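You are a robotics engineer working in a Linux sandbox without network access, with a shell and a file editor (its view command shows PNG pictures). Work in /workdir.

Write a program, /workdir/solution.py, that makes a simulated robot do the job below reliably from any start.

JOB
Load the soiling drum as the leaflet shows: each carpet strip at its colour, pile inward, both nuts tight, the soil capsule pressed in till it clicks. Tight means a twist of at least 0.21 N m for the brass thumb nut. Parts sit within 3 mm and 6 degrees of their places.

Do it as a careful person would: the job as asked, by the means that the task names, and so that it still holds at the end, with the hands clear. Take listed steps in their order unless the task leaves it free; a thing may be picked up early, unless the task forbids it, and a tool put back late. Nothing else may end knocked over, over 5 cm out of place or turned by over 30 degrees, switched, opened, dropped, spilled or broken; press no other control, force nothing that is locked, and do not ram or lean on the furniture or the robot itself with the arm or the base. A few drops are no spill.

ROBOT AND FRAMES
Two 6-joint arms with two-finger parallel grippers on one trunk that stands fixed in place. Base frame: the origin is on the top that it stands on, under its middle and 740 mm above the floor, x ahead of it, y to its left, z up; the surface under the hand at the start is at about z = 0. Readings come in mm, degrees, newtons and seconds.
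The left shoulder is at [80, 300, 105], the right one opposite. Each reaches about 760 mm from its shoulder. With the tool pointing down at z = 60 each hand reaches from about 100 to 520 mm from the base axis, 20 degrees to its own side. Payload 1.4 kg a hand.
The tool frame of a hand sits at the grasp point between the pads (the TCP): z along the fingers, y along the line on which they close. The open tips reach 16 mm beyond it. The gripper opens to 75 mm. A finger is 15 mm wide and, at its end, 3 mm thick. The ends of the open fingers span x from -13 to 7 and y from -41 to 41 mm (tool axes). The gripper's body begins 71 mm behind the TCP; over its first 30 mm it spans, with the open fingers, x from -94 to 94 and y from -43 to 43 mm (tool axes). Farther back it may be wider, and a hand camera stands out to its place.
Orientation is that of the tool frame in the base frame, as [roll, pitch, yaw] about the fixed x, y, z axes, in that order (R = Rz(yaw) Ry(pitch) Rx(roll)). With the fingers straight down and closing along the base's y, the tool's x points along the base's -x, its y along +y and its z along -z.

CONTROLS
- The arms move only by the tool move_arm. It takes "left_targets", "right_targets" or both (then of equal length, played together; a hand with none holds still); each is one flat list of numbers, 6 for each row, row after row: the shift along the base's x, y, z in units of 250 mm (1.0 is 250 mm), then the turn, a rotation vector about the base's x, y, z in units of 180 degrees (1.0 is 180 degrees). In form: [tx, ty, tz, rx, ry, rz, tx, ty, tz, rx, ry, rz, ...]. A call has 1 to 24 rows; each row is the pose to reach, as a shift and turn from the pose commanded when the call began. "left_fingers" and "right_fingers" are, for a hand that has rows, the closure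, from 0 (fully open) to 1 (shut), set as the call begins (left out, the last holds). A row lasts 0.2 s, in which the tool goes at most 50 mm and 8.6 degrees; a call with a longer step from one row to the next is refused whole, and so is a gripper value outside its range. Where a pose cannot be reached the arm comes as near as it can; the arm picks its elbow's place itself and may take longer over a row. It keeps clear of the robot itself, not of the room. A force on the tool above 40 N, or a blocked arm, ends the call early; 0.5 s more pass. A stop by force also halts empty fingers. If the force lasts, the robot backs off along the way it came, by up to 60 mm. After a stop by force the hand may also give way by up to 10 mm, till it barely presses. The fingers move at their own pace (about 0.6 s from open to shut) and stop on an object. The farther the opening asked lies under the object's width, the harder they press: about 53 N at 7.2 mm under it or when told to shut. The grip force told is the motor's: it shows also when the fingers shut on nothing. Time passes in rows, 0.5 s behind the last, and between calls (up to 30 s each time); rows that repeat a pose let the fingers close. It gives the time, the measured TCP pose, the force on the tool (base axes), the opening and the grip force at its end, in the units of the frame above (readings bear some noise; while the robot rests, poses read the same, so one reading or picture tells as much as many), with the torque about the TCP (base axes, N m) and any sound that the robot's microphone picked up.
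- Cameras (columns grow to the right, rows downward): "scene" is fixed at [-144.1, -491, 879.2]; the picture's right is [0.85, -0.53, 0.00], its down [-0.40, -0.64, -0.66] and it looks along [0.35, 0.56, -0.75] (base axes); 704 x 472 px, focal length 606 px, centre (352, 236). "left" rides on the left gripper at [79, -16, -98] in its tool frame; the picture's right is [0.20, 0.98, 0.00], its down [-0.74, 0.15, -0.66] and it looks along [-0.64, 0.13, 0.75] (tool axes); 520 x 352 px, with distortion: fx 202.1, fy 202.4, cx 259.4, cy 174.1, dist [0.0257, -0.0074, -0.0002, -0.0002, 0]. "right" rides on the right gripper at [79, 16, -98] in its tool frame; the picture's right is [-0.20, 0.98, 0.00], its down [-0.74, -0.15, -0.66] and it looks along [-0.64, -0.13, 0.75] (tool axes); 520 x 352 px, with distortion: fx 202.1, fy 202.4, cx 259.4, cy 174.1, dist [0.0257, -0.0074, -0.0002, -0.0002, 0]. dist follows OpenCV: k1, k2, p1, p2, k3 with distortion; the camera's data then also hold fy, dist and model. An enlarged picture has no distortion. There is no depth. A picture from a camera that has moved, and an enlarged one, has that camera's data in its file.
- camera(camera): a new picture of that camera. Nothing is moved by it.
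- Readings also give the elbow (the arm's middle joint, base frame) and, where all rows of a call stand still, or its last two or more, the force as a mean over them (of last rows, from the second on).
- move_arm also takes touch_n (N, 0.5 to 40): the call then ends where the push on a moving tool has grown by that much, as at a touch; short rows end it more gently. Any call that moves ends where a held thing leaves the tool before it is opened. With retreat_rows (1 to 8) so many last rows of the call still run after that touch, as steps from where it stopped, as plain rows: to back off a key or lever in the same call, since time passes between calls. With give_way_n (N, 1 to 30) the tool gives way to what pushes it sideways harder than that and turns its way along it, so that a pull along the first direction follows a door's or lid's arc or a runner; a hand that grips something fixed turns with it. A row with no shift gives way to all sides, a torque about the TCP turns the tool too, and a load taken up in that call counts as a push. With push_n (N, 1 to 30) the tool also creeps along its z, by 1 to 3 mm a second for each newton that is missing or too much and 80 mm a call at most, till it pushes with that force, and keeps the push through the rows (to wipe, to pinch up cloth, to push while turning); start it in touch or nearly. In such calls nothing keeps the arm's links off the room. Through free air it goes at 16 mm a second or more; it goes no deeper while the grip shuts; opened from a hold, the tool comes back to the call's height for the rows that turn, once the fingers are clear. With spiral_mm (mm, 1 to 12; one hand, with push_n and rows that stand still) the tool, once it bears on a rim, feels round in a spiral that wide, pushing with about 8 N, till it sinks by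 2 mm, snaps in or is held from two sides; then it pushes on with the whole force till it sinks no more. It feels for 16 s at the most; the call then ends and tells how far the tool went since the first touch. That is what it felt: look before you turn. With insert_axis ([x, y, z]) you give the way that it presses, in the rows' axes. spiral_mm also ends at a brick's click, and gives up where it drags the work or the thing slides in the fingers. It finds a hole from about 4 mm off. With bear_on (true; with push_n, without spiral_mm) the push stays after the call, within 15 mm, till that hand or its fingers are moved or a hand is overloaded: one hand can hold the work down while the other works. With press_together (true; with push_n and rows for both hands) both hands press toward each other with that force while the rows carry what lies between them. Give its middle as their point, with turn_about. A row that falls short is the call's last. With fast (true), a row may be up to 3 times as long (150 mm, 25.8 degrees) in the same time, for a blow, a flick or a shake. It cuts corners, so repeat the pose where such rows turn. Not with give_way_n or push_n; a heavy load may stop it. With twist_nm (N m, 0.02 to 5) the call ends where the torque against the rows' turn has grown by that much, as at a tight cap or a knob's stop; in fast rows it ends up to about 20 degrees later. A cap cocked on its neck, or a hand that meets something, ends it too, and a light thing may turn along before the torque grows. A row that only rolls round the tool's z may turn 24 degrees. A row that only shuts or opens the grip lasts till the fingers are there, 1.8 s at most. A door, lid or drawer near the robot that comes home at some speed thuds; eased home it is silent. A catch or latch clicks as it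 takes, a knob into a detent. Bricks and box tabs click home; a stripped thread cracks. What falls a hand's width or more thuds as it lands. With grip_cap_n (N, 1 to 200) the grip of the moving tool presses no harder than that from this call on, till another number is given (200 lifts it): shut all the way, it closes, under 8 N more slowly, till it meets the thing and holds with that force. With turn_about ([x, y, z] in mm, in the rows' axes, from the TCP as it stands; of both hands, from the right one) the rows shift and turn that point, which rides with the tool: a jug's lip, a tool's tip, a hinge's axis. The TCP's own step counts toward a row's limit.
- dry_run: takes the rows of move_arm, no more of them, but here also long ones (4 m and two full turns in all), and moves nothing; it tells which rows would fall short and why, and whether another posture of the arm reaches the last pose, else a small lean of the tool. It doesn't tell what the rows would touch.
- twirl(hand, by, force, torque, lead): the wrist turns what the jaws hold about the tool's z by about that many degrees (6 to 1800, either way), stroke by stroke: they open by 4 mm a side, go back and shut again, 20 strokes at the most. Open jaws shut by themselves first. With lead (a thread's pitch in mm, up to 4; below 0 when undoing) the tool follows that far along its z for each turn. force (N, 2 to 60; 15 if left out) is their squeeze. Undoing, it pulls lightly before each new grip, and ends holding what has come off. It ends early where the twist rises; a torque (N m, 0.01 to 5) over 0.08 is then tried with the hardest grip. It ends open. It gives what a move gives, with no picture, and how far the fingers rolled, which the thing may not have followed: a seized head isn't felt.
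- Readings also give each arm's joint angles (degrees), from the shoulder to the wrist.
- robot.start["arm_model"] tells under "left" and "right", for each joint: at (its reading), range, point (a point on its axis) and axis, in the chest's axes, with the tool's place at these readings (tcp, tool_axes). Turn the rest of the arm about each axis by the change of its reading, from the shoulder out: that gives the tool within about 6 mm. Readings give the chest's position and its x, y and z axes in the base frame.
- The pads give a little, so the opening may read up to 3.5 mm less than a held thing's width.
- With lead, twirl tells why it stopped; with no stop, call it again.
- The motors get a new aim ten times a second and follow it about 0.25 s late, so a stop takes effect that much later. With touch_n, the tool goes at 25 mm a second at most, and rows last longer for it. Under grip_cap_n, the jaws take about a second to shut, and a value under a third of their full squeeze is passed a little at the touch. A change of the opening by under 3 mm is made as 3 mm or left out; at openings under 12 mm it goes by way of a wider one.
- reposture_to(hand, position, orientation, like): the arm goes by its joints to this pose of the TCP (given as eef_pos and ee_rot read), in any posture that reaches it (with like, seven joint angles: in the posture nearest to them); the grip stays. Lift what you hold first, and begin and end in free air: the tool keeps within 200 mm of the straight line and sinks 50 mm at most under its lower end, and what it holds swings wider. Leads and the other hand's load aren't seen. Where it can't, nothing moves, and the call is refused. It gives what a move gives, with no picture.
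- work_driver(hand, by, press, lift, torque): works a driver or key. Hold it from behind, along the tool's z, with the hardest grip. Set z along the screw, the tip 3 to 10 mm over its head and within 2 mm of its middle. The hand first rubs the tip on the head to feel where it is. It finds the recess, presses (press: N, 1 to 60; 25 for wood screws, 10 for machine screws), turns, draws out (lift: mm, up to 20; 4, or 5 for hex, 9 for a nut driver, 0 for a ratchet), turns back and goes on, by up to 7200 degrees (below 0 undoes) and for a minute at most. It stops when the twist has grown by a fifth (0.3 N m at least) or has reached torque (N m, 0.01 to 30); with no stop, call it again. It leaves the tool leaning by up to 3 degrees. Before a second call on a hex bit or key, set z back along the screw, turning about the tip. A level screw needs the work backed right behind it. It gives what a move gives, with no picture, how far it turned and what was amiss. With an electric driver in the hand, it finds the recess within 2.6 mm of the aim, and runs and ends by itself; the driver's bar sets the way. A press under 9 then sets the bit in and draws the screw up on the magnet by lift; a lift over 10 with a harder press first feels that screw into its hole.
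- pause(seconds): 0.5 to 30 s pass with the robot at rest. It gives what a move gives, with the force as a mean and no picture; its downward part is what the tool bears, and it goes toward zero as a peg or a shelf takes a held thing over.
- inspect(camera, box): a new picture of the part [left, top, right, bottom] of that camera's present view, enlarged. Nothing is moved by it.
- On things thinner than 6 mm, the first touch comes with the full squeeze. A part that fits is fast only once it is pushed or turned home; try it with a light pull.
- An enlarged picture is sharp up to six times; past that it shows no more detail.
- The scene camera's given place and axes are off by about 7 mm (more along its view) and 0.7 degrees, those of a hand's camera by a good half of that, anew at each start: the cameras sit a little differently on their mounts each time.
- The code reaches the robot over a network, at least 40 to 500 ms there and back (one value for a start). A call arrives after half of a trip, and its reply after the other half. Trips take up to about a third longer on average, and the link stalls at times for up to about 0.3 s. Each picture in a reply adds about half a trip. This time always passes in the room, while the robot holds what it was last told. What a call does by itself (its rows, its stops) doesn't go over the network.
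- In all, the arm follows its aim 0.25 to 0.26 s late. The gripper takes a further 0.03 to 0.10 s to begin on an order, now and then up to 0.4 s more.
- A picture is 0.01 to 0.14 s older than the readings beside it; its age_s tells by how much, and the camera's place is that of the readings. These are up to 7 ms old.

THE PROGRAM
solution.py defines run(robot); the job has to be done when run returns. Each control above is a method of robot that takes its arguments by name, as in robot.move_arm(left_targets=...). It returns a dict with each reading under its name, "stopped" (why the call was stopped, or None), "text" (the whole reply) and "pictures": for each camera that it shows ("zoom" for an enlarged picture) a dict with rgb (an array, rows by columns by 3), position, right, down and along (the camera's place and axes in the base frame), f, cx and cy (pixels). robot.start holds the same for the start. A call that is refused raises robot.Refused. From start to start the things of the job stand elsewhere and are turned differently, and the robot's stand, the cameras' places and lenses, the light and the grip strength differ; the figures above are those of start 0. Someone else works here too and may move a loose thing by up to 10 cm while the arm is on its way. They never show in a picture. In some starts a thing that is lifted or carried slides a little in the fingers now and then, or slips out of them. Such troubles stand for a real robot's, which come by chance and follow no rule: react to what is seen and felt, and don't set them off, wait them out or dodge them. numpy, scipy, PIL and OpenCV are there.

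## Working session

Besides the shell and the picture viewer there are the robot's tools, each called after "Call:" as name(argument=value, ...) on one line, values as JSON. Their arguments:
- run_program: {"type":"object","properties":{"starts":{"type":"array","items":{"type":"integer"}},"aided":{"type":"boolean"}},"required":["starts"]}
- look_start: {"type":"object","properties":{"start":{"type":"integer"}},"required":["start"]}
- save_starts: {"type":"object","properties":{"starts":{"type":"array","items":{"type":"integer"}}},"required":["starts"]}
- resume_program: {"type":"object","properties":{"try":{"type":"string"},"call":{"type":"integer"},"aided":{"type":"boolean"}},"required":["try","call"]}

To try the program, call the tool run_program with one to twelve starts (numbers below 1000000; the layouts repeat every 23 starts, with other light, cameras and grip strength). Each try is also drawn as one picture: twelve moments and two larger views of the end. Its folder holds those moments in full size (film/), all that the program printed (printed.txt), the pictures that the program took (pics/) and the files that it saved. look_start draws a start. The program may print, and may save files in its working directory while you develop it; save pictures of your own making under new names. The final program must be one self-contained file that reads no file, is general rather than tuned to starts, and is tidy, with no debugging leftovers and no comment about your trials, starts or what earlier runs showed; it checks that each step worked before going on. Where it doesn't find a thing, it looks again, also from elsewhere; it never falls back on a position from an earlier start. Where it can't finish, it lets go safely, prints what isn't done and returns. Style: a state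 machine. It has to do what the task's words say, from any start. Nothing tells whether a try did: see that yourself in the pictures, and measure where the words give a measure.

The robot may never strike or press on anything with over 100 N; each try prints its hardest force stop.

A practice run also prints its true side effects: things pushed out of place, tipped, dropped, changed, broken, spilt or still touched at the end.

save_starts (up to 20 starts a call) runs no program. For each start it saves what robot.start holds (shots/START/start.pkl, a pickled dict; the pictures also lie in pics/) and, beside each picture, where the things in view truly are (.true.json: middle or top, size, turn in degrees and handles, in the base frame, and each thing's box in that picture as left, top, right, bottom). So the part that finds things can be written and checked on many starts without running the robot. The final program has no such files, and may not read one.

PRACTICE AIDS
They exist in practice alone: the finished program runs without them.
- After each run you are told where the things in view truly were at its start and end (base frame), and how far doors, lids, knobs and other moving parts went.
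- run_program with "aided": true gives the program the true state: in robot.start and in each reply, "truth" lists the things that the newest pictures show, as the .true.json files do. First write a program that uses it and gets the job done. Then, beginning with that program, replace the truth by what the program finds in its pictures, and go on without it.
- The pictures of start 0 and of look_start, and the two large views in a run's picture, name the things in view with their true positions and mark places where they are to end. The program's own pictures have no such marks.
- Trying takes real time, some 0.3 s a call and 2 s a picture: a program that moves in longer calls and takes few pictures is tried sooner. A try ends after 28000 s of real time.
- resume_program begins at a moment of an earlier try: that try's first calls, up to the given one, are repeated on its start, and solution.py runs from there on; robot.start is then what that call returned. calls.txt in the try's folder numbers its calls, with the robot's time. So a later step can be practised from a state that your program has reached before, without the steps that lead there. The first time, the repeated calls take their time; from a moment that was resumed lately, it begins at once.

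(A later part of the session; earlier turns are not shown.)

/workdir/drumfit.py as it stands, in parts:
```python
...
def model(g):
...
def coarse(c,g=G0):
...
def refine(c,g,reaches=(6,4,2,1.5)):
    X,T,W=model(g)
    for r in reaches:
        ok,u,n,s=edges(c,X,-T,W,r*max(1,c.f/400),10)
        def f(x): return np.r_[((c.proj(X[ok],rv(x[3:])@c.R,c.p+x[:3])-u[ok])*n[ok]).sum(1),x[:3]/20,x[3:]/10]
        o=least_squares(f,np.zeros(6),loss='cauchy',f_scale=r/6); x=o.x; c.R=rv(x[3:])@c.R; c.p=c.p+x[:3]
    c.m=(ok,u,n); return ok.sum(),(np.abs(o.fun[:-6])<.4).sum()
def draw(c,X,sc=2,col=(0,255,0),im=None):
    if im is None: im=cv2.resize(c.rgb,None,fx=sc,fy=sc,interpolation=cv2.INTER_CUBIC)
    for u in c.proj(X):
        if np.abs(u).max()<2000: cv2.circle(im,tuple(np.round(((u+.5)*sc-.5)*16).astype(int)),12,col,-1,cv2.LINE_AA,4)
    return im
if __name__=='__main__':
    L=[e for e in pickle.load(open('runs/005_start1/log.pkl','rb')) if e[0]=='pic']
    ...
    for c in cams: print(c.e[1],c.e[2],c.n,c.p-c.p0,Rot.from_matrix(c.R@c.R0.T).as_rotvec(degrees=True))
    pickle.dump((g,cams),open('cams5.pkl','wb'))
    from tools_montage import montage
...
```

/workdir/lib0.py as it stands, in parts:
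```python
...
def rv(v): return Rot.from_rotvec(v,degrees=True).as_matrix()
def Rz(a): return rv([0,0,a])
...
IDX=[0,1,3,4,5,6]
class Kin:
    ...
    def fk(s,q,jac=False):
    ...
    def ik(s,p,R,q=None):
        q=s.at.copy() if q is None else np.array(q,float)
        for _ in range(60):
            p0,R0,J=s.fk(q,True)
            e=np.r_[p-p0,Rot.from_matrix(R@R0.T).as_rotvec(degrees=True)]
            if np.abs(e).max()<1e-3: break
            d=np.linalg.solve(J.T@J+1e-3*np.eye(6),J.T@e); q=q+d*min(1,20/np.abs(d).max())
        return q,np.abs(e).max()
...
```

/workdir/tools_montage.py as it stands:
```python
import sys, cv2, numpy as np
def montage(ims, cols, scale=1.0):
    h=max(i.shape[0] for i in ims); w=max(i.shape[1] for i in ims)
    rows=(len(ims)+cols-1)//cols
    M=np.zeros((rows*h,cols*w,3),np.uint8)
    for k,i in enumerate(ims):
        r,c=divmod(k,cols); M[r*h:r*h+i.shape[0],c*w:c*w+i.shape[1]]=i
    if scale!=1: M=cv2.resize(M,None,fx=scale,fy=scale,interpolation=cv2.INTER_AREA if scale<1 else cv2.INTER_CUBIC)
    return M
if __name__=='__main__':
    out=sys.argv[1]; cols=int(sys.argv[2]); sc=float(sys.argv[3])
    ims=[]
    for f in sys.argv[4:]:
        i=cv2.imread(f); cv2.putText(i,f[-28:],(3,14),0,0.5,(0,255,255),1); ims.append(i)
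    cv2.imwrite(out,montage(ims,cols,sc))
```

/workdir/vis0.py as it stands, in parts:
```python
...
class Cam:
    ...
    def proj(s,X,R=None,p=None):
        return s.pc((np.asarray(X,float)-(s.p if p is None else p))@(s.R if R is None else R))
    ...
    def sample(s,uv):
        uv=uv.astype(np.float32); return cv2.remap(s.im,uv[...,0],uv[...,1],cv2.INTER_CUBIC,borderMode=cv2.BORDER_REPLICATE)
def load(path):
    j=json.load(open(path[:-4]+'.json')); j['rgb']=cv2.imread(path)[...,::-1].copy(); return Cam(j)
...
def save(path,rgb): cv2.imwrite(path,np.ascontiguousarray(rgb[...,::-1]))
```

View /workdir/v/a.png

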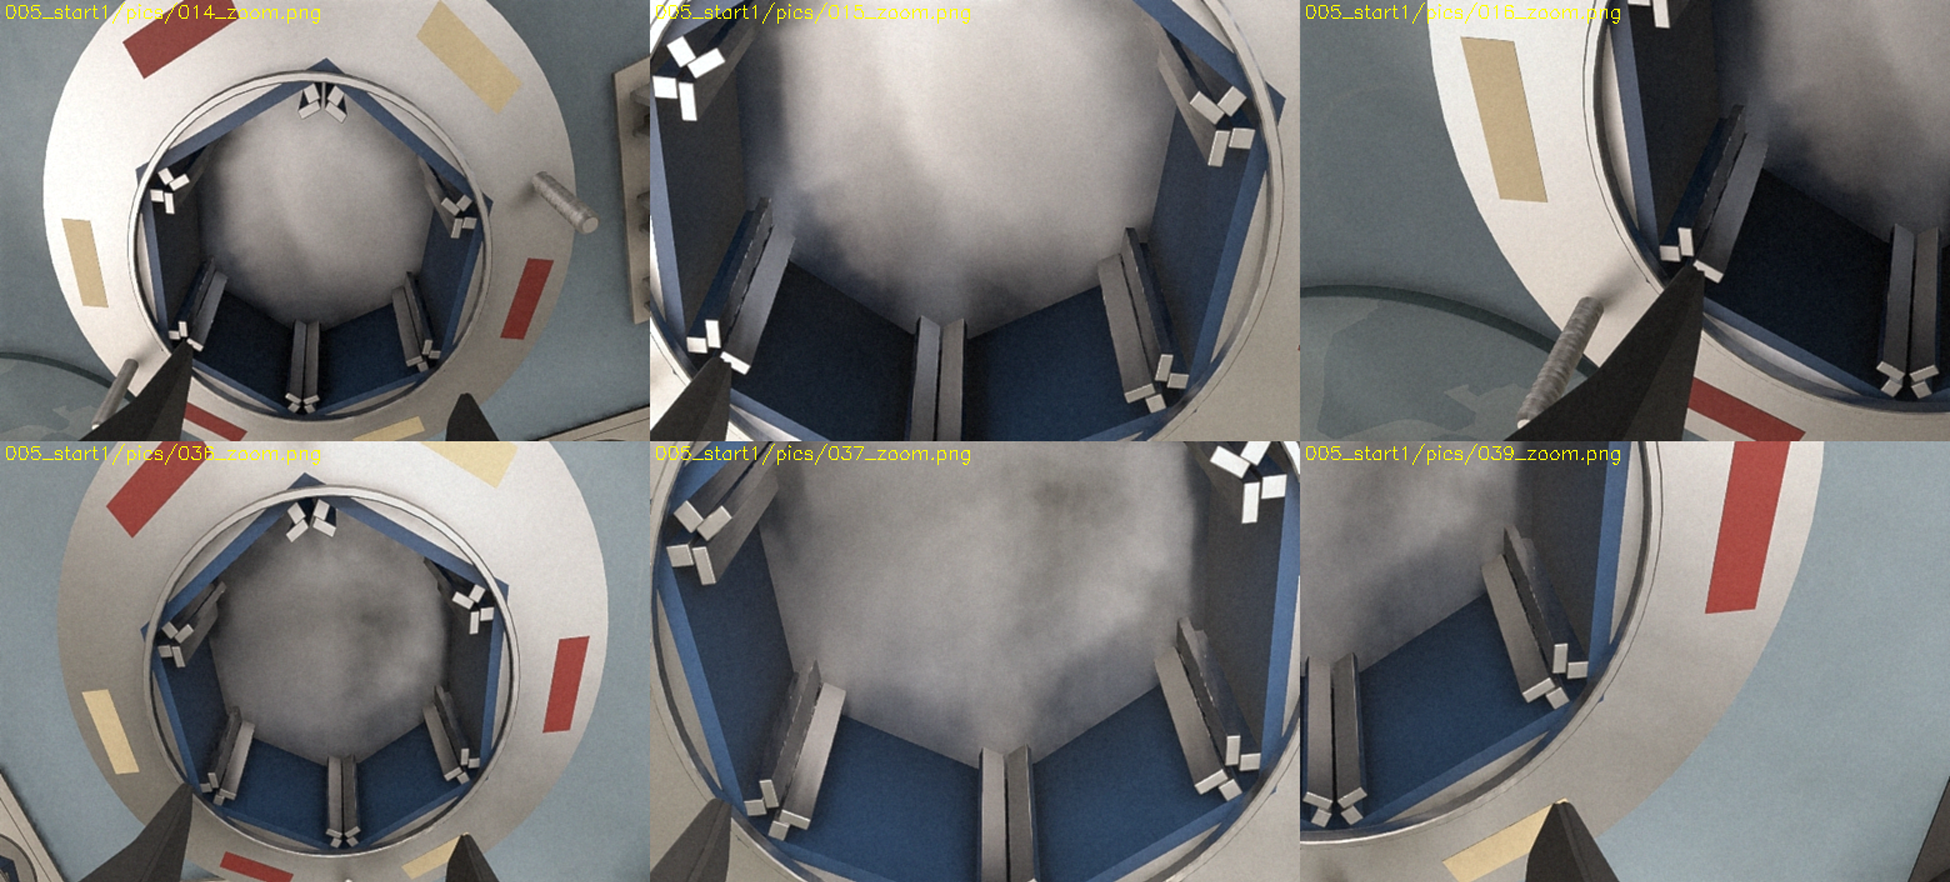

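```bash
cd /workdir; sed -i 's/edges(c,X,-T,W/edges(c,X,T,W/; s/print(e\[1\],e\[2\],refine(c,g).*; cams.append/refine(c,g,(10,6,4,2,1.5)); cams.append/; s/return ok.sum(),(np.abs(o.fun\[:-6\])<.4).sum()/return int(ok.sum()),int((np.abs(o.fun[:-6])<.4).sum())/' drumfit.py; time python3 drumfit.py
```

```text
[92.   85.57 17.    4.97 98.  ] 0.11984428479508961
[92.   85.58 17.    4.97 98.  ] 0.1129144486189592
[92.   85.58 17.    4.97 98.  ] 0.1136117037841876
left None (149, 140) [-1.27  2.94 19.27] [1.63 2.85 1.73]
left None (158, 139) [ 0.06  2.19 20.58] [1.71 2.65 1.83]
left None (207, 192) [ 0.47  3.17 20.67] [1.51 2.57 1.86]
left [130, 0, 390, 176] (180, 168) [ 0.42  2.94 20.79] [1.56 2.55 1.87]
left [190, 60, 330, 155] (0, 0) [ 1.42  2.84 20.13] [1.52 2.72 1.87]
left [120, 80, 260, 175] (57, 51) [-2.03  3.74 17.49] [0.94 1.93 2.18]
left [260, 80, 400, 175] (55, 46) [-0.38  4.89 19.61] [1.19 2.22 1.58]
left None (215, 207) [ 0.37  7.82 19.75] [2.34 2.35 1.85]
left None (214, 205) [ 4.12 10.16 15.77] [2.99 1.92 1.89]
left None (201, 181) [ 1.98  0.25 19.35] [0.98 2.35 1.52]
left None (186, 169) [ 4.3  -0.39 17.22] [0.76 2.11 1.62]
left None (189, 175) [ 7.19  0.76 13.68] [0.84 1.68 1.66]
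left [130, 0, 390, 176] (168, 154) [ 7.01  0.55 13.69] [0.9  1.64 1.68]
left [190, 60, 330, 155] (0, 0) [ 7.81  1.34 12.75] [0.82 1.84 1.69]
left [120, 80, 260, 175] (58, 44) [ 7.45  0.85 13.96] [0.81 1.75 1.69]
left [260, 80, 400, 175] (54, 44) [ 7.16 -0.59 12.41] [1.31 1.77 1.63]
left None (184, 178) [-0.44  8.4  17.83] [2.05 2.86 1.75]
left None (173, 156) [-1.97  1.85 19.73] [0.84 2.93 1.44]
left None (177, 156) [ 2.31 -0.28 17.29] [0.24 2.29 1.37]
left None (222, 206) [-0.06  9.15 18.36] [2.7  2.23 1.73]
left None (196, 169) [-0.4   3.22 18.55] [1.83 2.52 1.46]
left None (201, 181) [ 3.81  0.04 16.17] [0.97 2.31 1.49]
left None (102, 91) [-2.52  6.41 16.32] [0.93 3.   1.14]
left None (129, 118) [-2.34  3.31 16.36] [1.44 2.41 1.38]
left None (145, 131) [-2.12  2.67 20.02] [1.7  3.41 1.38]
left None (83, 74) [-0.98  8.87 15.93] [0.58 3.61 0.45]
left None (217, 203) [-1.02  6.17 19.25] [1.87 2.72 1.74]
left None (123, 121) [-0.93 -0.66 20.65] [0.21 2.93 1.57]
left None (130, 123) [-1.92  0.35 19.89] [-0.46  3.15  1.64]
right None (191, 148) [-3.43 -0.11 15.06] [-1.99 -0.85  0.51]
right None (119, 111) [-5.76  1.3   9.95] [-2.64 -1.9   0.33]
right None (183, 173) [-4.13  3.19  7.06] [-2.49 -1.71  0.47]
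right None (182, 170) [-1.27 -1.22 14.56] [-2.32 -1.69  0.55]
right None (199, 194) [-1.43  0.63 14.55] [-2.36 -1.71  0.62]
right None (212, 205) [-5.    5.47  5.9 ] [-2.58 -1.76  0.61]
right None (227, 198) [-3.49 -0.7  13.18] [-2.28 -1.54  0.49]
right None (124, 115) [-2.88 -0.43  9.97] [-2.47 -1.84  0.13]
right None (118, 112) [-4.96  0.53  8.15] [-2.62 -1.83  0.27]
real	0m15.114s
user	0m19.581s
sys	0m0.360s
```

View /workdir/v/a.png

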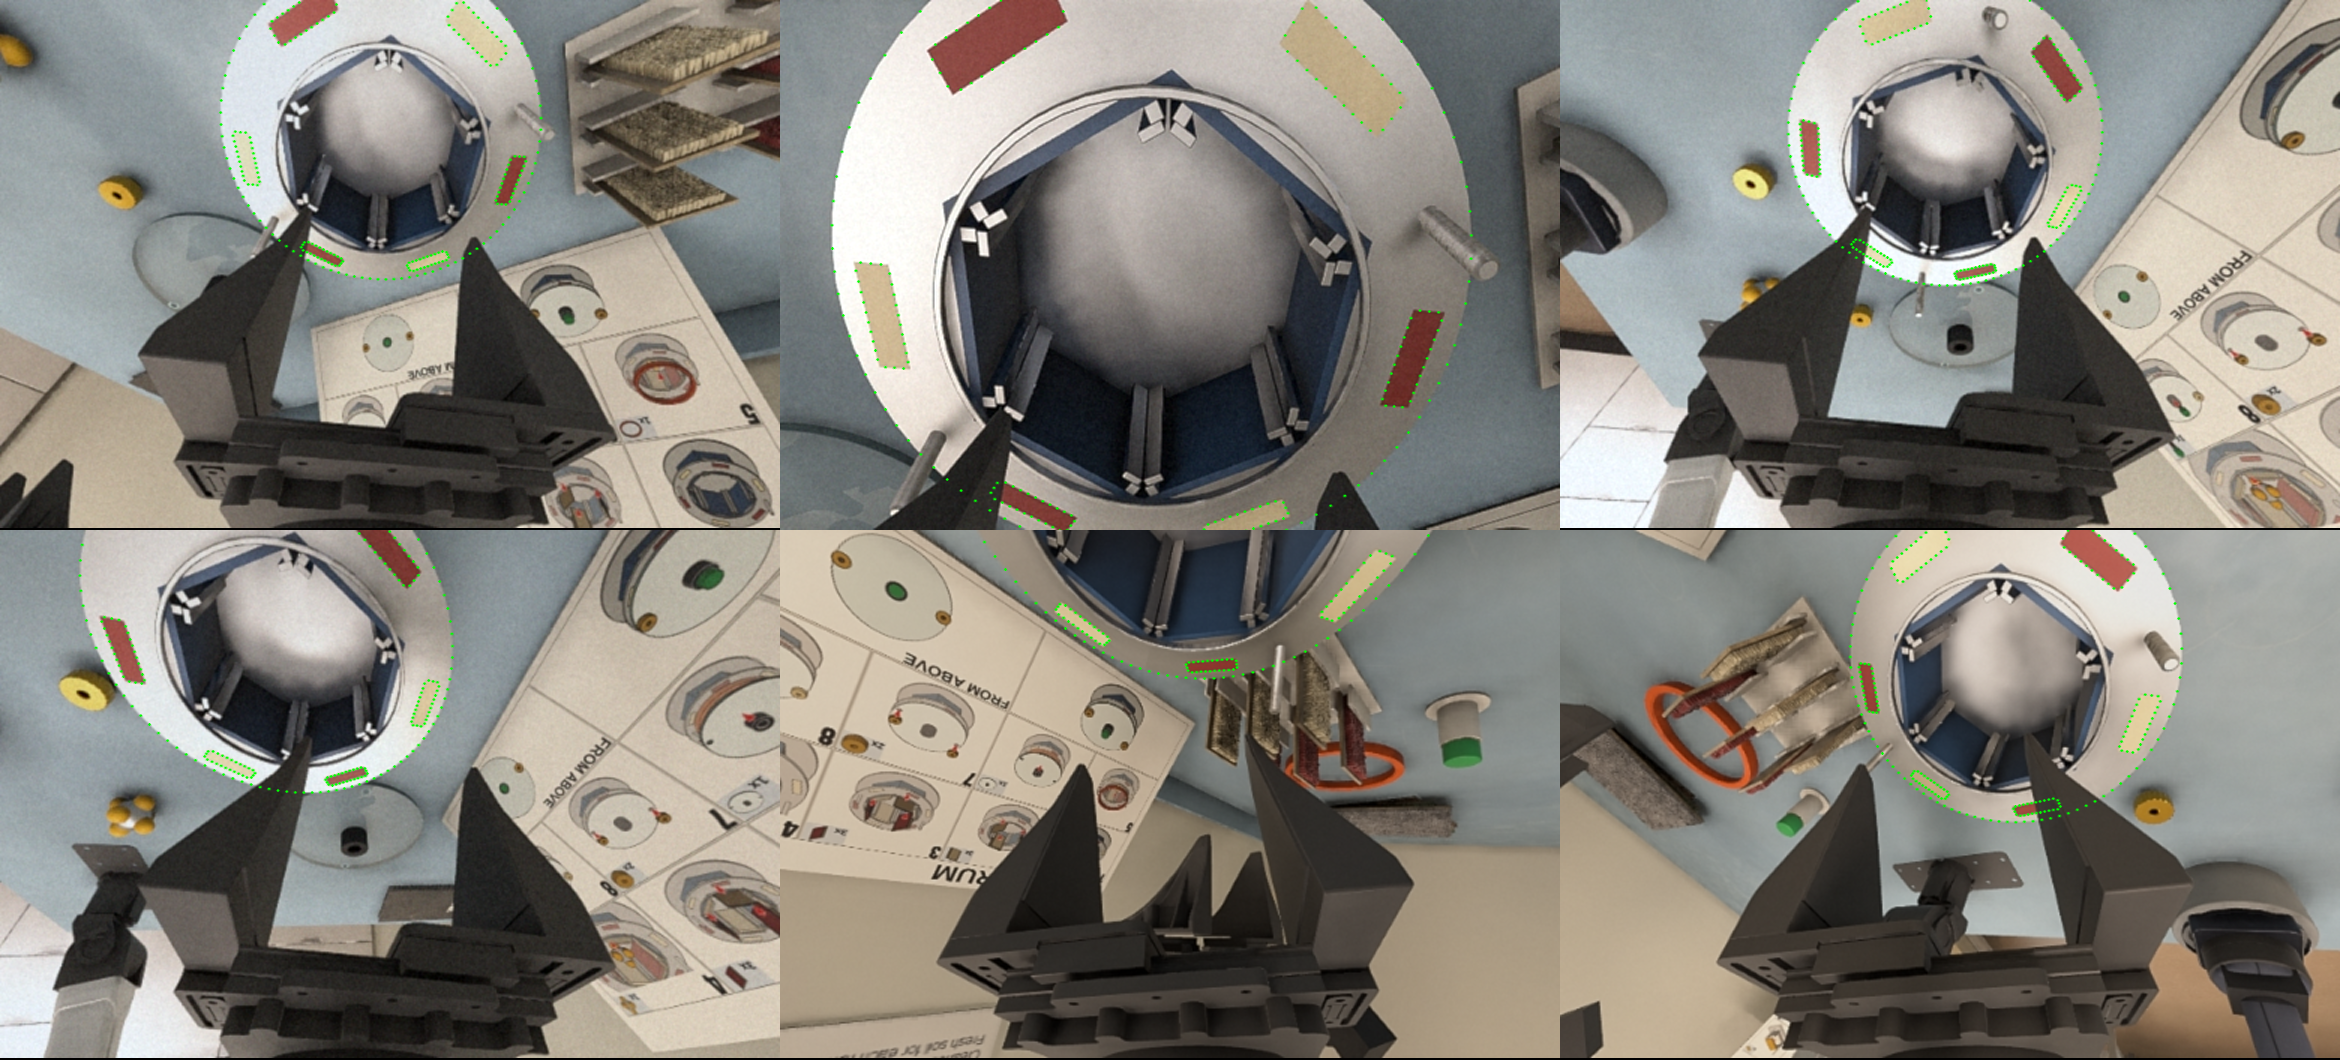

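```bash
cd /workdir; cat > m1.py <<'E'
from drumfit import *
from tools_montage import montage
g,cams=pickle.load(open('cams5.pkl','rb'))
for i,c in enumerate(cams):
    if c.e[2] is not None and c.e[2][0]!=130:
        j=3 if i<7 else 12; c.R=cams[j].R; c.p=cams[j].p
def patch(c,z,k,res=.08):
    r=np.arange(72,40,-res); t=np.arange(40,-40,-res); a,b=np.meshgrid(t,r)
    X=np.stack([b,a,0*a+z],-1)@Rz(60*k).T+C
    return np.clip(c.sample(c.proj(X)),0,255).astype(np.uint8)
def grid(im,res=.08):
    im=im.copy()
    for r in range(40,72,5): y=int((72-r)/res); im[y-1:y,::3]=(0,255,0); cv2.putText(im,str(r),(490,y-2),0,.4,(0,255,0))
    for t in range(-35,40,5): x=int((40-t)/res); im[::3,x]=(0,255,0); cv2.putText(im,str(t),(x+2,12),0,.4,(0,255,0))
    return im
if __name__=='__main__':
    # plane sweep on guide tops
    for name,(r0,r1,t0,t1) in dict(guides=(47,58,20,32),wall=(55,62,-15,15),collar=(62,68,-10,10)).items():
        out=[]
        for z in np.arange(80,100,1.):
            S=[]
            for c in cams:
                if c.f<300 or c.f>500: continue
                for k in range(6):
                    a,b=np.meshgrid(np.arange(t0,t1,.25),np.arange(r0,r1,.25)); X=np.stack([b,a,0*a+z],-1)@Rz(60*k).T+C
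                    u=c.proj(X)
                    if u.min()<0 or u[...,0].max()>519 or u[...,1].max()>330: continue
                    v=c.sample(u).mean(2); S.append((v-v.mean())/v.std())
            out.append(np.mean(S,0).std())
        print(name,np.array(out))
    save('v/a.png',montage([grid(patch(cams[i],z,k)) for i,k in((3,2),(3,3),(12,4),(12,5)) for z in(92,88)],2))
E
python3 m1.py
```

```text
guides [0.36 0.35 0.35 0.36 0.38 0.41 0.45 0.53 0.64 0.77 0.87 0.91 0.85 0.74 0.62 0.52 0.44 0.38 0.37 0.38]
wall [0.58 0.59 0.57 0.56 0.51 0.52 0.71 0.74 0.72 0.71 0.71 0.75 0.8  0.74 0.67 0.61 0.57 0.54 0.49 0.44]
collar [0.67 0.66 0.61 0.53 0.44 0.43 0.49 0.49 0.44 0.46 0.51 0.48 0.54 0.61 0.68 0.76 0.76 0.67 0.57 0.49]
```

View /workdir/v/a.png

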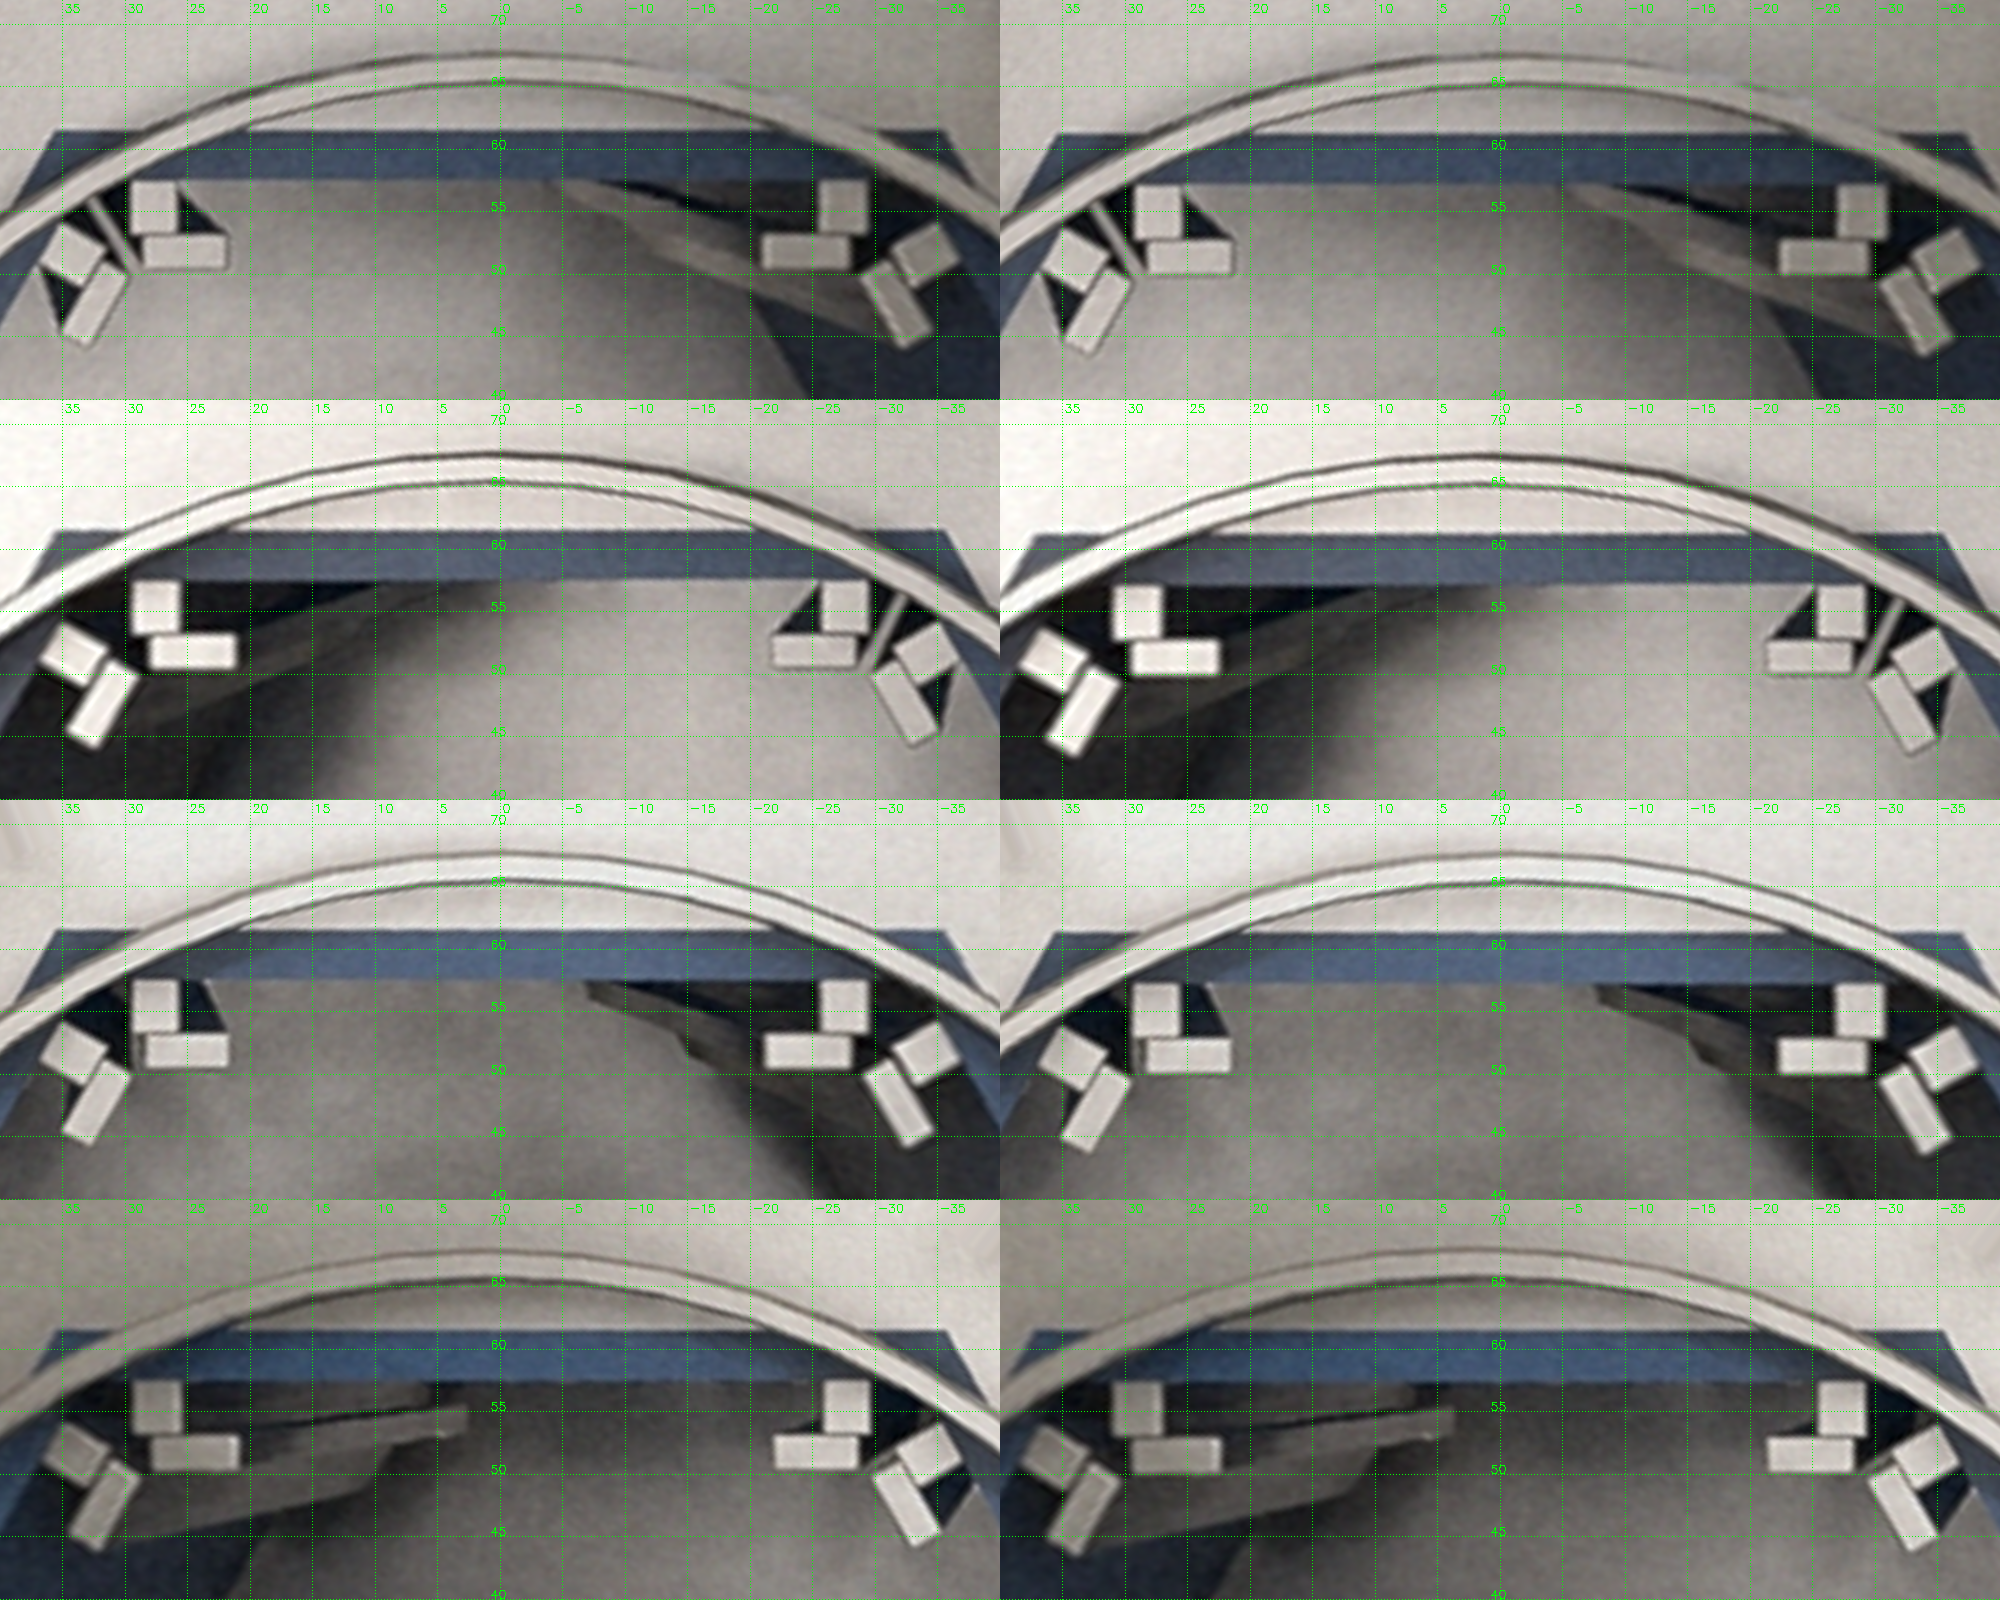

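```bash
cd /workdir; cat > m2.py <<'E'
from m1 import *
c=cams[3]
def online(c,uv,xy):
    d=c.ray(uv)[0]; s=((np.array(xy)-c.p[:2])@d[:2])/(d[:2]@d[:2]); return c.p+s*d
print('stud',online(c,[587/1.25,224/1.25],[295,195.6]))
for c,uv in ((cams[7],[(1997-1560)/1.5,19/1.5]),(cams[-5],[(2171-1560)/1.5,(661-528)/1.5])):
    print(online(c,uv,[295,195.6]),online(c,uv,[295,24.4]))
c=cams[4]
for uv in ([(1117-650)/1.25,253/1.25],[(1127-650)/1.25,228/1.25],[(917-650)/1.25,317/1.25]):
  for k in range(6):
    for t in(21.3,-21.3,28.3,-28.3):
        P=Rz(60*k)@[50.3,t,0]+C; Q=online(c,uv,P[:2])
        if np.linalg.norm(Q[:2]-P[:2])<1: print(uv,k,t,Q-P)
for fn in ('009',):
    c=load(f'runs/003_start1/pics/{fn}_zoom.png'); c.p=c.p+[10,12,0]; coarse(c); print(refine(c,g,(12,6,3,2,1)),c.p-c.p0,Rot.from_matrix(c.R@c.R0.T).as_rotvec(degrees=True))
    im=draw(c,model(g)[0],2)
    an=np.radians(np.arange(0,360,3.))
    for z,col in((12,(255,0,0)),(16,(0,0,255)),(87,(255,0,255))): im=draw(c,np.c_[98*np.cos(an),98*np.sin(an),0*an+z]+C,2,col,im)
    im=draw(c,[[295,110+s*85.6,z] for s in(1,-1) for z in range(92,137,2)],2,(255,0,0),im)
    save('v/a.png',im)
E
python3 m2.py
```

```text
stud [294.51 196.41 135.7 ]
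[295.14 196.94 126.52] [312.54 195.15   1.06]
[349.16  41.67 285.53] [295.56  22.81 136.67]
[373.6, 202.4] 0 28.3 [-0.01 -0.09 20.43]
[381.6, 182.4] 1 -21.3 [ 0.03  0.46 21.99]
[213.6, 253.6] 5 21.3 [-0.43 -0.67 22.16]
(246, 193) [ 7.85 -3.3  13.93] [-0.09 -0.11  0.6 ]
```

View /workdir/v/a.png

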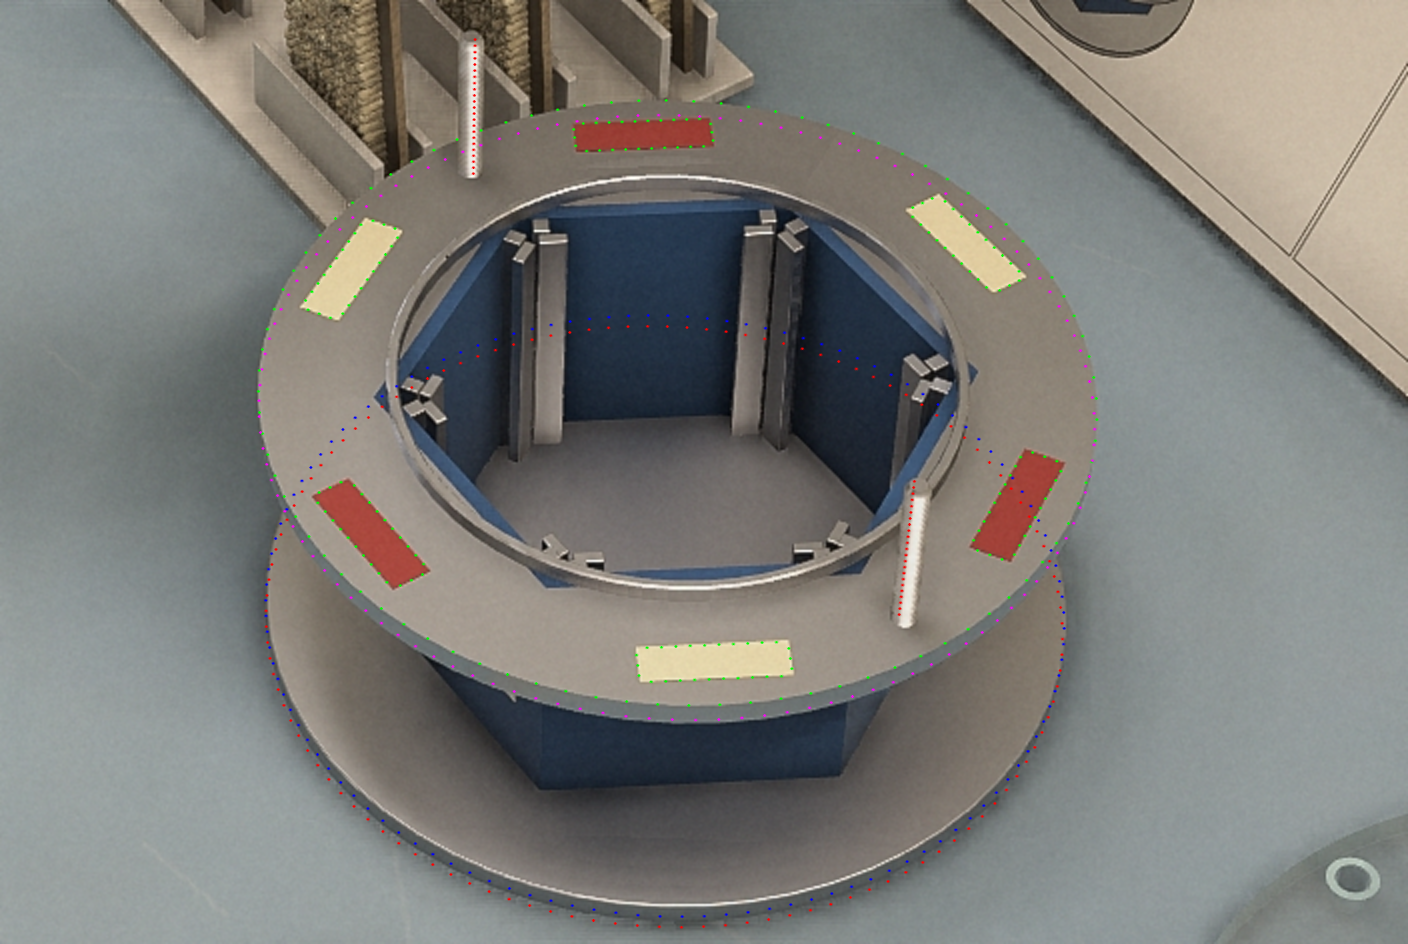

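```bash
cd /workdir; cat > m3.py <<'E'
from drumfit import *
g,cams=pickle.load(open('cams5.pkl','rb'))
st=pickle.load(open('shots/1/start.pkl','rb'))
for h in ('left','right'):
    k=Kin(st,h); cs=[c for c in cams if c.e[1]==h and c.e[2] is None]
    D=[]
    for c in cs:
        r=c.e[5]; q=np.array(r[h+'_joint angles'])[IDX]; p,R=k.fk(q)
        D.append((q,R.T@(c.p0-p),R.T@c.R0,c.p-[0,0,14],c.R,c))
    print(np.mean([d[1] for d in D],0),np.std([d[1] for d in D],0)); Rm=Rot.from_matrix([d[2] for d in D]).mean().as_matrix(); print((Rm*1000).T)
    for mode in ('q','q+mount','q+mount+base','q+mount+flex'):
        def f(x,raw=False):
            out=[]
            for q,pc,Rc,pt,Rt,c in D:
                dq=x[:6].copy()
                if 'flex' in mode:
                    p,R,J=k.fk(q,True); dq=dq+x[12:18]*J[2]
                p,R=k.fk(q+dq)
                if 'mount' in mode: pc=pc+x[6:9]; Rc=rv(x[9:12])@Rc
                pp=p+R@pc; RR=R@Rc
                if 'base' in mode: pp=rv(x[15:18])@pp+x[12:15]; RR=rv(x[15:18])@RR
                w=Rot.from_matrix(Rt@RR.T).as_rotvec(degrees=True)
                e=pt-pp+np.cross(np.radians(w),R@([0,0,60]-pc))
                out.append(np.r_[e,w*3])
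            if raw: return np.array(out)
            return np.r_[np.ravel(out),x[:6]/5,x[6:9]/4,x[9:12]/.5,x[12:]/5]
        o=least_squares(f,np.zeros(18)); print(h,mode,o.x,f(o.x,True).std(0))
        if mode=='q+mount': print(f(o.x,True))
E
python3 m3.py
```

```text
[ 78.51 -16.64 -97.85] [0.32 0.28 0.18]
[[ 204.21  978.93   -0.36]
 [-737.93  153.69 -657.14]
 [-643.24  134.46  753.77]]
left q [-0.97  1.31 -1.6   3.26 -0.31  0.81  0.    0.    0.    0.    0.    0.    0.    0.    0.    0.    0.    0.  ] [2.17 3.41 0.94 1.46 1.22 0.75]
left q+mount [-1.06  1.51 -1.07  2.18  0.2   0.63  2.91 -1.16 -4.58  0.76  0.42  0.02  0.    0.    0.    0.    0.    0.  ] [0.87 1.64 0.92 0.88 0.6  0.68]
[[ 0.36  0.13  0.82  0.92  0.07  0.57]
 [ 1.17 -0.24  1.58  0.95 -0.39  0.56]
 [ 1.53  1.06  0.68  0.22 -0.5   0.6 ]
 [ 1.2   1.31  0.08 -0.11 -0.47  0.53]
 [ 0.84  1.76 -1.18  0.31  0.25  0.58]
 [ 0.82  0.17  0.8   0.36 -0.41 -0.41]
 [ 0.31  0.34  0.38  0.34 -0.06 -0.12]
 [-0.27  0.18 -0.27 -0.01  0.24 -0.02]
 [ 0.45  0.33  0.07 -0.28  0.41  0.19]
 [ 0.31 -1.3   0.14 -0.16 -0.18 -0.37]
 [ 0.1  -0.16 -1.48 -0.28 -0.11 -0.59]
 [ 1.36  3.5  -2.18  0.54 -0.21  0.2 ]
 [-0.09  1.85 -0.61  1.08 -0.   -0.27]
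 [-0.96  0.38  0.5   0.79  0.67 -0.29]
 [-0.76  0.89 -0.47 -1.03  0.39 -0.77]
 [-0.04 -0.07 -0.33  0.08 -0.24 -0.5 ]
 [-0.9  -1.45  0.34  1.71  0.78  0.12]
 [-1.    0.36 -0.39 -2.15  2.21 -2.56]
 [ 0.86 -0.83 -0.6  -0.44 -0.33  0.15]
 [ 0.63 -3.1   1.75 -0.3  -0.13 -0.  ]
 [ 2.42 -4.39  0.61 -1.77 -0.44  0.12]]
left q+mount+base [-2.33  0.59  0.45  2.5  -0.38  1.59  2.87 -0.64 -5.56  0.62  0.29 -0.01  1.77  3.71 -4.69  0.04 -0.97 -2.2 ] [0.3  0.47 0.2  0.67 0.45 0.53]
left q+mount+flex [-1.08  2.64 -3.48  2.9   0.2   0.61  3.04 -1.25 -1.6   0.76  0.42  0.02  0.    0.2  -0.36 -0.02  0.01 -0.34] [0.6  1.62 0.55 1.01 0.56 0.67]
[ 78.53  16.6  -97.86] [0.51 0.24 0.41]
[[-201.72  979.44    0.16]
 [-738.78 -152.05 -656.58]
 [-643.05 -132.56  754.26]]
right q [ 1.02  0.96 -0.9   1.34  2.56 -0.35  0.    0.    0.    0.    0.    0.    0.    0.    0.    0.    0.    0.  ] [1.66 2.08 1.73 0.97 0.64 0.26]
right q+mount [ 0.75  1.32 -0.36  0.41  2.5  -0.66  2.4   2.9  -5.09 -0.01 -0.23 -0.08  0.    0.    0.    0.    0.    0.  ] [0.94 0.59 1.06 1.   0.29 0.28]
[[-0.91  0.86  1.92  2.28 -0.59 -0.35]
 [-1.01  1.22  0.1  -1.21 -0.72  0.43]
 [ 0.24 -0.63  0.71  0.28 -0.37 -0.31]
 [ 1.06 -0.53 -0.83 -0.45 -0.09 -0.49]
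 [-0.47  0.03 -1.65 -0.3  -0.29 -0.26]
 [-1.59 -0.01  0.54  0.53 -0.77  0.15]
 [-0.17 -0.5   0.48  0.42 -0.26 -0.43]
 [ 1.13  0.01  0.34 -0.87 -0.96 -0.11]
 [ 0.96  0.04 -1.37 -0.9  -0.11 -0.02]]
right q+mount+base [-0.43  1.95  0.36 -0.1   1.01 -0.56  2.55  2.17 -3.92  0.01 -0.18 -0.06  0.6  -1.81 -0.2  -0.03 -1.79  0.72] [0.67 0.42 0.35 0.44 0.35 0.23]
right q+mount+flex [ 0.76 -0.43 -0.67  0.27  2.5  -0.65  2.13  2.87 -3.62 -0.01 -0.03 -0.09  0.   -0.17 -0.12 -0.03 -0.12 -0.14] [0.85 0.61 0.83 0.68 0.48 0.27]
```

```bash
cd /workdir; cat > m3.py <<'E'
from drumfit import *
g,cams=pickle.load(open('cams5.pkl','rb'))
st=pickle.load(open('shots/1/start.pkl','rb'))
L=pickle.load(open('runs/005_start1/log.pkl','rb'))
def rd(r,h): return np.array(r[h+'_eef_pos']),Rot.from_euler('xyz',r[h+'_ee_rot'],degrees=True).as_matrix()
for h in ('left','right'):
    k=Kin(st,h); cs=[c for c in cams if c.e[1]==h and c.e[2] is None]
    # play state
    B={}; b=np.zeros(6); qp=k.at.copy()
    for e in L:
        r=e[-1]; q=np.array(r[h+'_joint angles'])[IDX]; b=np.clip(b+(q-qp)/.3,-1,1); qp=q; B[r['t']]=b.copy()
    D=[]
    for c in cs:
        r=c.e[5]; q=np.array(r[h+'_joint angles'])[IDX]; p,R=rd(r,h); q,_=k.ik(p,R,q)
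        D.append((q,R.T@(c.p0-p),R.T@c.R0,c.p-[0,0,14],c.R,B[r['t']],k.fk(q,True)[2][2]))
    print(np.mean([d[1] for d in D],0),np.std([d[1] for d in D],0)); pc=np.mean([d[1] for d in D],0); Rc=Rot.from_matrix([d[2] for d in D]).mean().as_matrix(); print((Rc*1000).T)
    qm=np.mean([d[0] for d in D],0)
    for mode in ('','base','gain','gain+flex','play','gain+play','gain+flex+play','base+flex+play','base+gain+flex+play'):
        def f(x,raw=False):
            out=[]
            for q,_,_,pt,Rt,b,Jz in D:
                dq=x[:6].copy()
                if 'flex' in mode: dq=dq+x[18:24]*Jz*.1
                if 'gain' in mode: dq=dq+x[24:30]*(q-qm)/100
                if 'play' in mode: dq=dq+x[30:36]*b*.1
                p,R=k.fk(q+dq)
                pp=p+R@(pc+x[6:9]); RR=R@rv(x[9:12])@Rc
                if 'base' in mode: pp=rv(x[15:18]*.2)@(pp-k.pt[0])+k.pt[0]+x[12:15]; RR=rv(x[15:18]*.2)@RR
                w=Rot.from_matrix(Rt@RR.T).as_rotvec(degrees=True)
                e=pt-pp+np.cross(np.radians(w),R@([0,0,60]-pc))
                out.append(np.r_[e,w*3])
            if raw: return np.array(out)
            return np.r_[np.ravel(out)*2,x[:6]/3,x[6:9]/4,x[9:12]/.5,x[12:]/5]
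        o=least_squares(f,np.zeros(36)); print(h,mode,f(o.x,True).std(0)); print('     ',*[o.x[i:i+6] for i in range(0,36,6) if o.x[i:i+6].any()])
E
python3 m3.py
```

```text
[ 78.59 -16.61 -97.73] [0.25 0.3  0.18]
[[ 204.02  978.97   -0.34]
 [-738.    153.57 -657.09]
 [-643.22  134.31  753.81]]
left  [0.89 1.57 0.97 0.89 0.6  0.71]
      [-0.99  1.5  -0.79  1.87  0.24  0.68] [ 2.97 -0.86 -5.82  0.78  0.46  0.  ]
left base [0.33 0.48 0.2  0.68 0.45 0.55]
      [-0.15  0.53  0.19  2.61 -0.45  1.6 ] [ 2.82 -0.31 -6.57  0.64  0.36 -0.03] [11.98  1.47 -4.94  0.94 -4.62 -0.21]
left gain [0.87 0.87 0.64 0.97 0.58 0.89]
      [-0.97  1.52 -0.96  2.06  0.25  0.8 ] [ 2.68 -0.55 -5.14  0.79  0.43  0.1 ] [ 0.  0. -0. -0.  0. -0.] [ 0.  0. -0.  0. -0. -0.] [-2.23 -1.78 -0.19 -1.21 -0.64 -0.01]
left gain+flex [0.74 0.9  0.62 0.93 0.6  0.87]
      [-0.97  2.53 -2.75  2.21  0.25  0.78] [ 2.98 -0.62 -4.2   0.79  0.57  0.09] [-0.  0.  0. -0. -0. -0.] [-0.    1.94 -3.31 -1.22 -1.81  4.15] [-2.15  0.31  0.31  1.33 -0.14 -0.05]
left play [0.86 1.39 0.9  0.84 0.6  0.76]
      [-0.99  1.4  -0.39  1.51  0.26  0.74] [ 2.54 -0.86 -7.2   0.79  0.53  0.05] [-0. -0.  0.  0. -0.  0.] [-0. -0. -0. -0.  0. -0.] [-0. -0.  0.  0.  0. -0.] [-1.82 -0.59 -0.53 -0.08 -1.19 -0.39]
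left gain+play [0.83 0.85 0.62 0.9  0.61 0.86]
      [-0.97  1.48 -0.78  1.88  0.25  0.79] [ 2.62 -0.61 -5.84  0.79  0.5   0.09] [-0.  0.  0. -0.  0. -0.] [-0.  0.  0. -0. -0.  0.] [-2.12 -1.47  0.34 -1.09 -0.29  0.16] [-0.62 -0.22 -0.72  0.21 -0.98 -0.95]
left gain+flex+play [0.71 0.86 0.61 0.86 0.6  0.83]
      [-0.99  2.28 -2.31  1.97  0.25  0.76] [ 2.71 -0.73 -5.2   0.79  0.57  0.08] [ 0. -0. -0. -0. -0. -0.] [-0.    1.56 -3.02 -1.18  0.71  5.27] [-2.03  0.23  0.66  1.34 -0.44  0.12] [-0.75 -0.26 -0.78  0.09 -1.76 -0.87]
left base+flex+play [0.26 0.37 0.18 0.61 0.36 0.49]
      [-0.07  0.66  0.66  2.2  -0.44  1.63] [ 2.89 -0.4  -5.32  0.64  0.48 -0.04] [11.7   1.95 -2.29  0.21 -5.68  0.02] [-0.   -0.28  0.49 -1.68 -1.67  1.63] [-0.  0.  0.  0. -0. -0.] [-1.16  0.11  0.12 -0.01 -0.77 -0.41]
left base+gain+flex+play [0.27 0.36 0.17 0.6  0.34 0.48]
      [-0.06  0.81  0.05  2.76 -0.44  1.62] [ 2.81 -0.42 -4.14  0.64  0.42 -0.04] [12.44  1.43 -3.44  0.12 -5.82  0.08] [ 0.    0.17 -0.04 -1.01 -0.67  1.72] [ 0.31  0.67  0.08 -0.55 -1.   -0.05] [-1.2   0.02  0.05  0.04 -0.8  -0.26]
[ 78.57  16.62 -97.87] [0.4  0.25 0.34]
[[-201.96  979.39   -0.25]
 [-738.91 -152.54 -656.31]
 [-642.83 -132.36  754.49]]
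right  [0.95 0.67 1.11 1.12 0.22 0.37]
      [ 0.86  1.45 -0.6   0.57  2.56 -0.51] [ 2.55  2.33 -4.97 -0.02 -0.27 -0.13]
right base [0.66 0.56 0.78 0.72 0.26 0.24]
      [ 0.36  1.9  -0.03  0.13  1.24 -0.49] [ 2.6   1.8  -3.69 -0.   -0.2  -0.07] [ 1.73 -1.2   1.83 -0.7  -7.55  0.36]
right gain [0.74 0.59 0.92 0.78 0.33 0.43]
      [ 0.91  1.06 -0.25  0.47  2.6  -0.53] [ 1.86  2.21 -3.77 -0.04 -0.21 -0.08] [ 0.  0.  0. -0.  0. -0.] [-0. -0.  0. -0. -0. -0.] [-0.82  1.59  0.41  0.93 -0.6  -0.04]
right gain+flex [0.72 0.63 0.86 0.68 0.44 0.42]
      [ 0.91  0.18 -0.48  0.28  2.6  -0.53] [ 1.96  2.24 -3.59 -0.04 -0.09 -0.08] [ 0.  0. -0.  0. -0. -0.] [ 0.   -1.07 -0.46 -1.34 -1.07  0.64] [-0.76  1.21  0.64  1.41 -0.27 -0.05]
right play [0.85 0.59 1.14 0.97 0.32 0.34]
      [ 0.88  1.32 -0.69  0.74  2.59 -0.53] [ 2.22  2.54 -3.65 -0.01 -0.2  -0.13] [ 0. -0. -0. -0.  0.  0.] [-0. -0.  0.  0. -0.  0.] [ 0.  0.  0.  0. -0.  0.] [-0.79  0.39 -0.4  -0.25 -1.34 -1.12]
right gain+play [0.63 0.56 0.81 0.62 0.39 0.32]
      [ 0.98  1.02 -0.28  0.51  2.73 -0.49] [ 1.58  2.14 -3.75 -0.05 -0.15 -0.08] [-0. -0.  0. -0.  0. -0.] [ 0. -0. -0.  0.  0.  0.] [-0.82  2.02  0.45  0.71  0.3   0.33] [-1.03 -0.29  1.3   1.13 -1.76 -2.  ]
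right gain+flex+play [0.55 0.59 0.74 0.54 0.47 0.27]
      [ 0.97 -0.15 -0.6   0.36  2.74 -0.49] [ 1.8   2.12 -3.38 -0.03 -0.04 -0.08] [-0.  0. -0.  0. -0. -0.] [ 0.   -1.41 -0.65 -0.93  0.64  2.76] [-0.58  1.23  0.35  0.55  0.43  0.21] [-0.76 -0.63  1.04  0.73 -2.58 -1.98]
right base+flex+play [0.57 0.43 0.62 0.27 0.35 0.21]
      [ 0.67  0.65  1.61  0.11  1.34 -0.27] [ 2.27  1.85 -1.4   0.04 -0.07 -0.06] [ 4.53 -0.45  0.83  0.47 -8.32  0.21] [-0.   -0.99  2.28 -2.16 -0.83 -0.81] [-0.  0. -0.  0.  0. -0.] [-0.74  0.21 -0.64 -0.63 -1.81 -0.05]
right base+gain+flex+play [0.5  0.41 0.55 0.29 0.34 0.18]
      [ 0.7   2.29  0.09  0.27  1.09 -0.16] [ 2.52  1.77 -1.61  0.06  0.04 -0.05] [ 6.2  -0.79 -0.33 -0.57 -9.37  0.2 ] [-0.    1.21  0.04 -3.27 -2.08 -0.56] [ 0.34  2.28  1.26  1.96  1.04 -0.07] [-0.76  0.36 -0.98 -0.67 -2.17  0.27]
```

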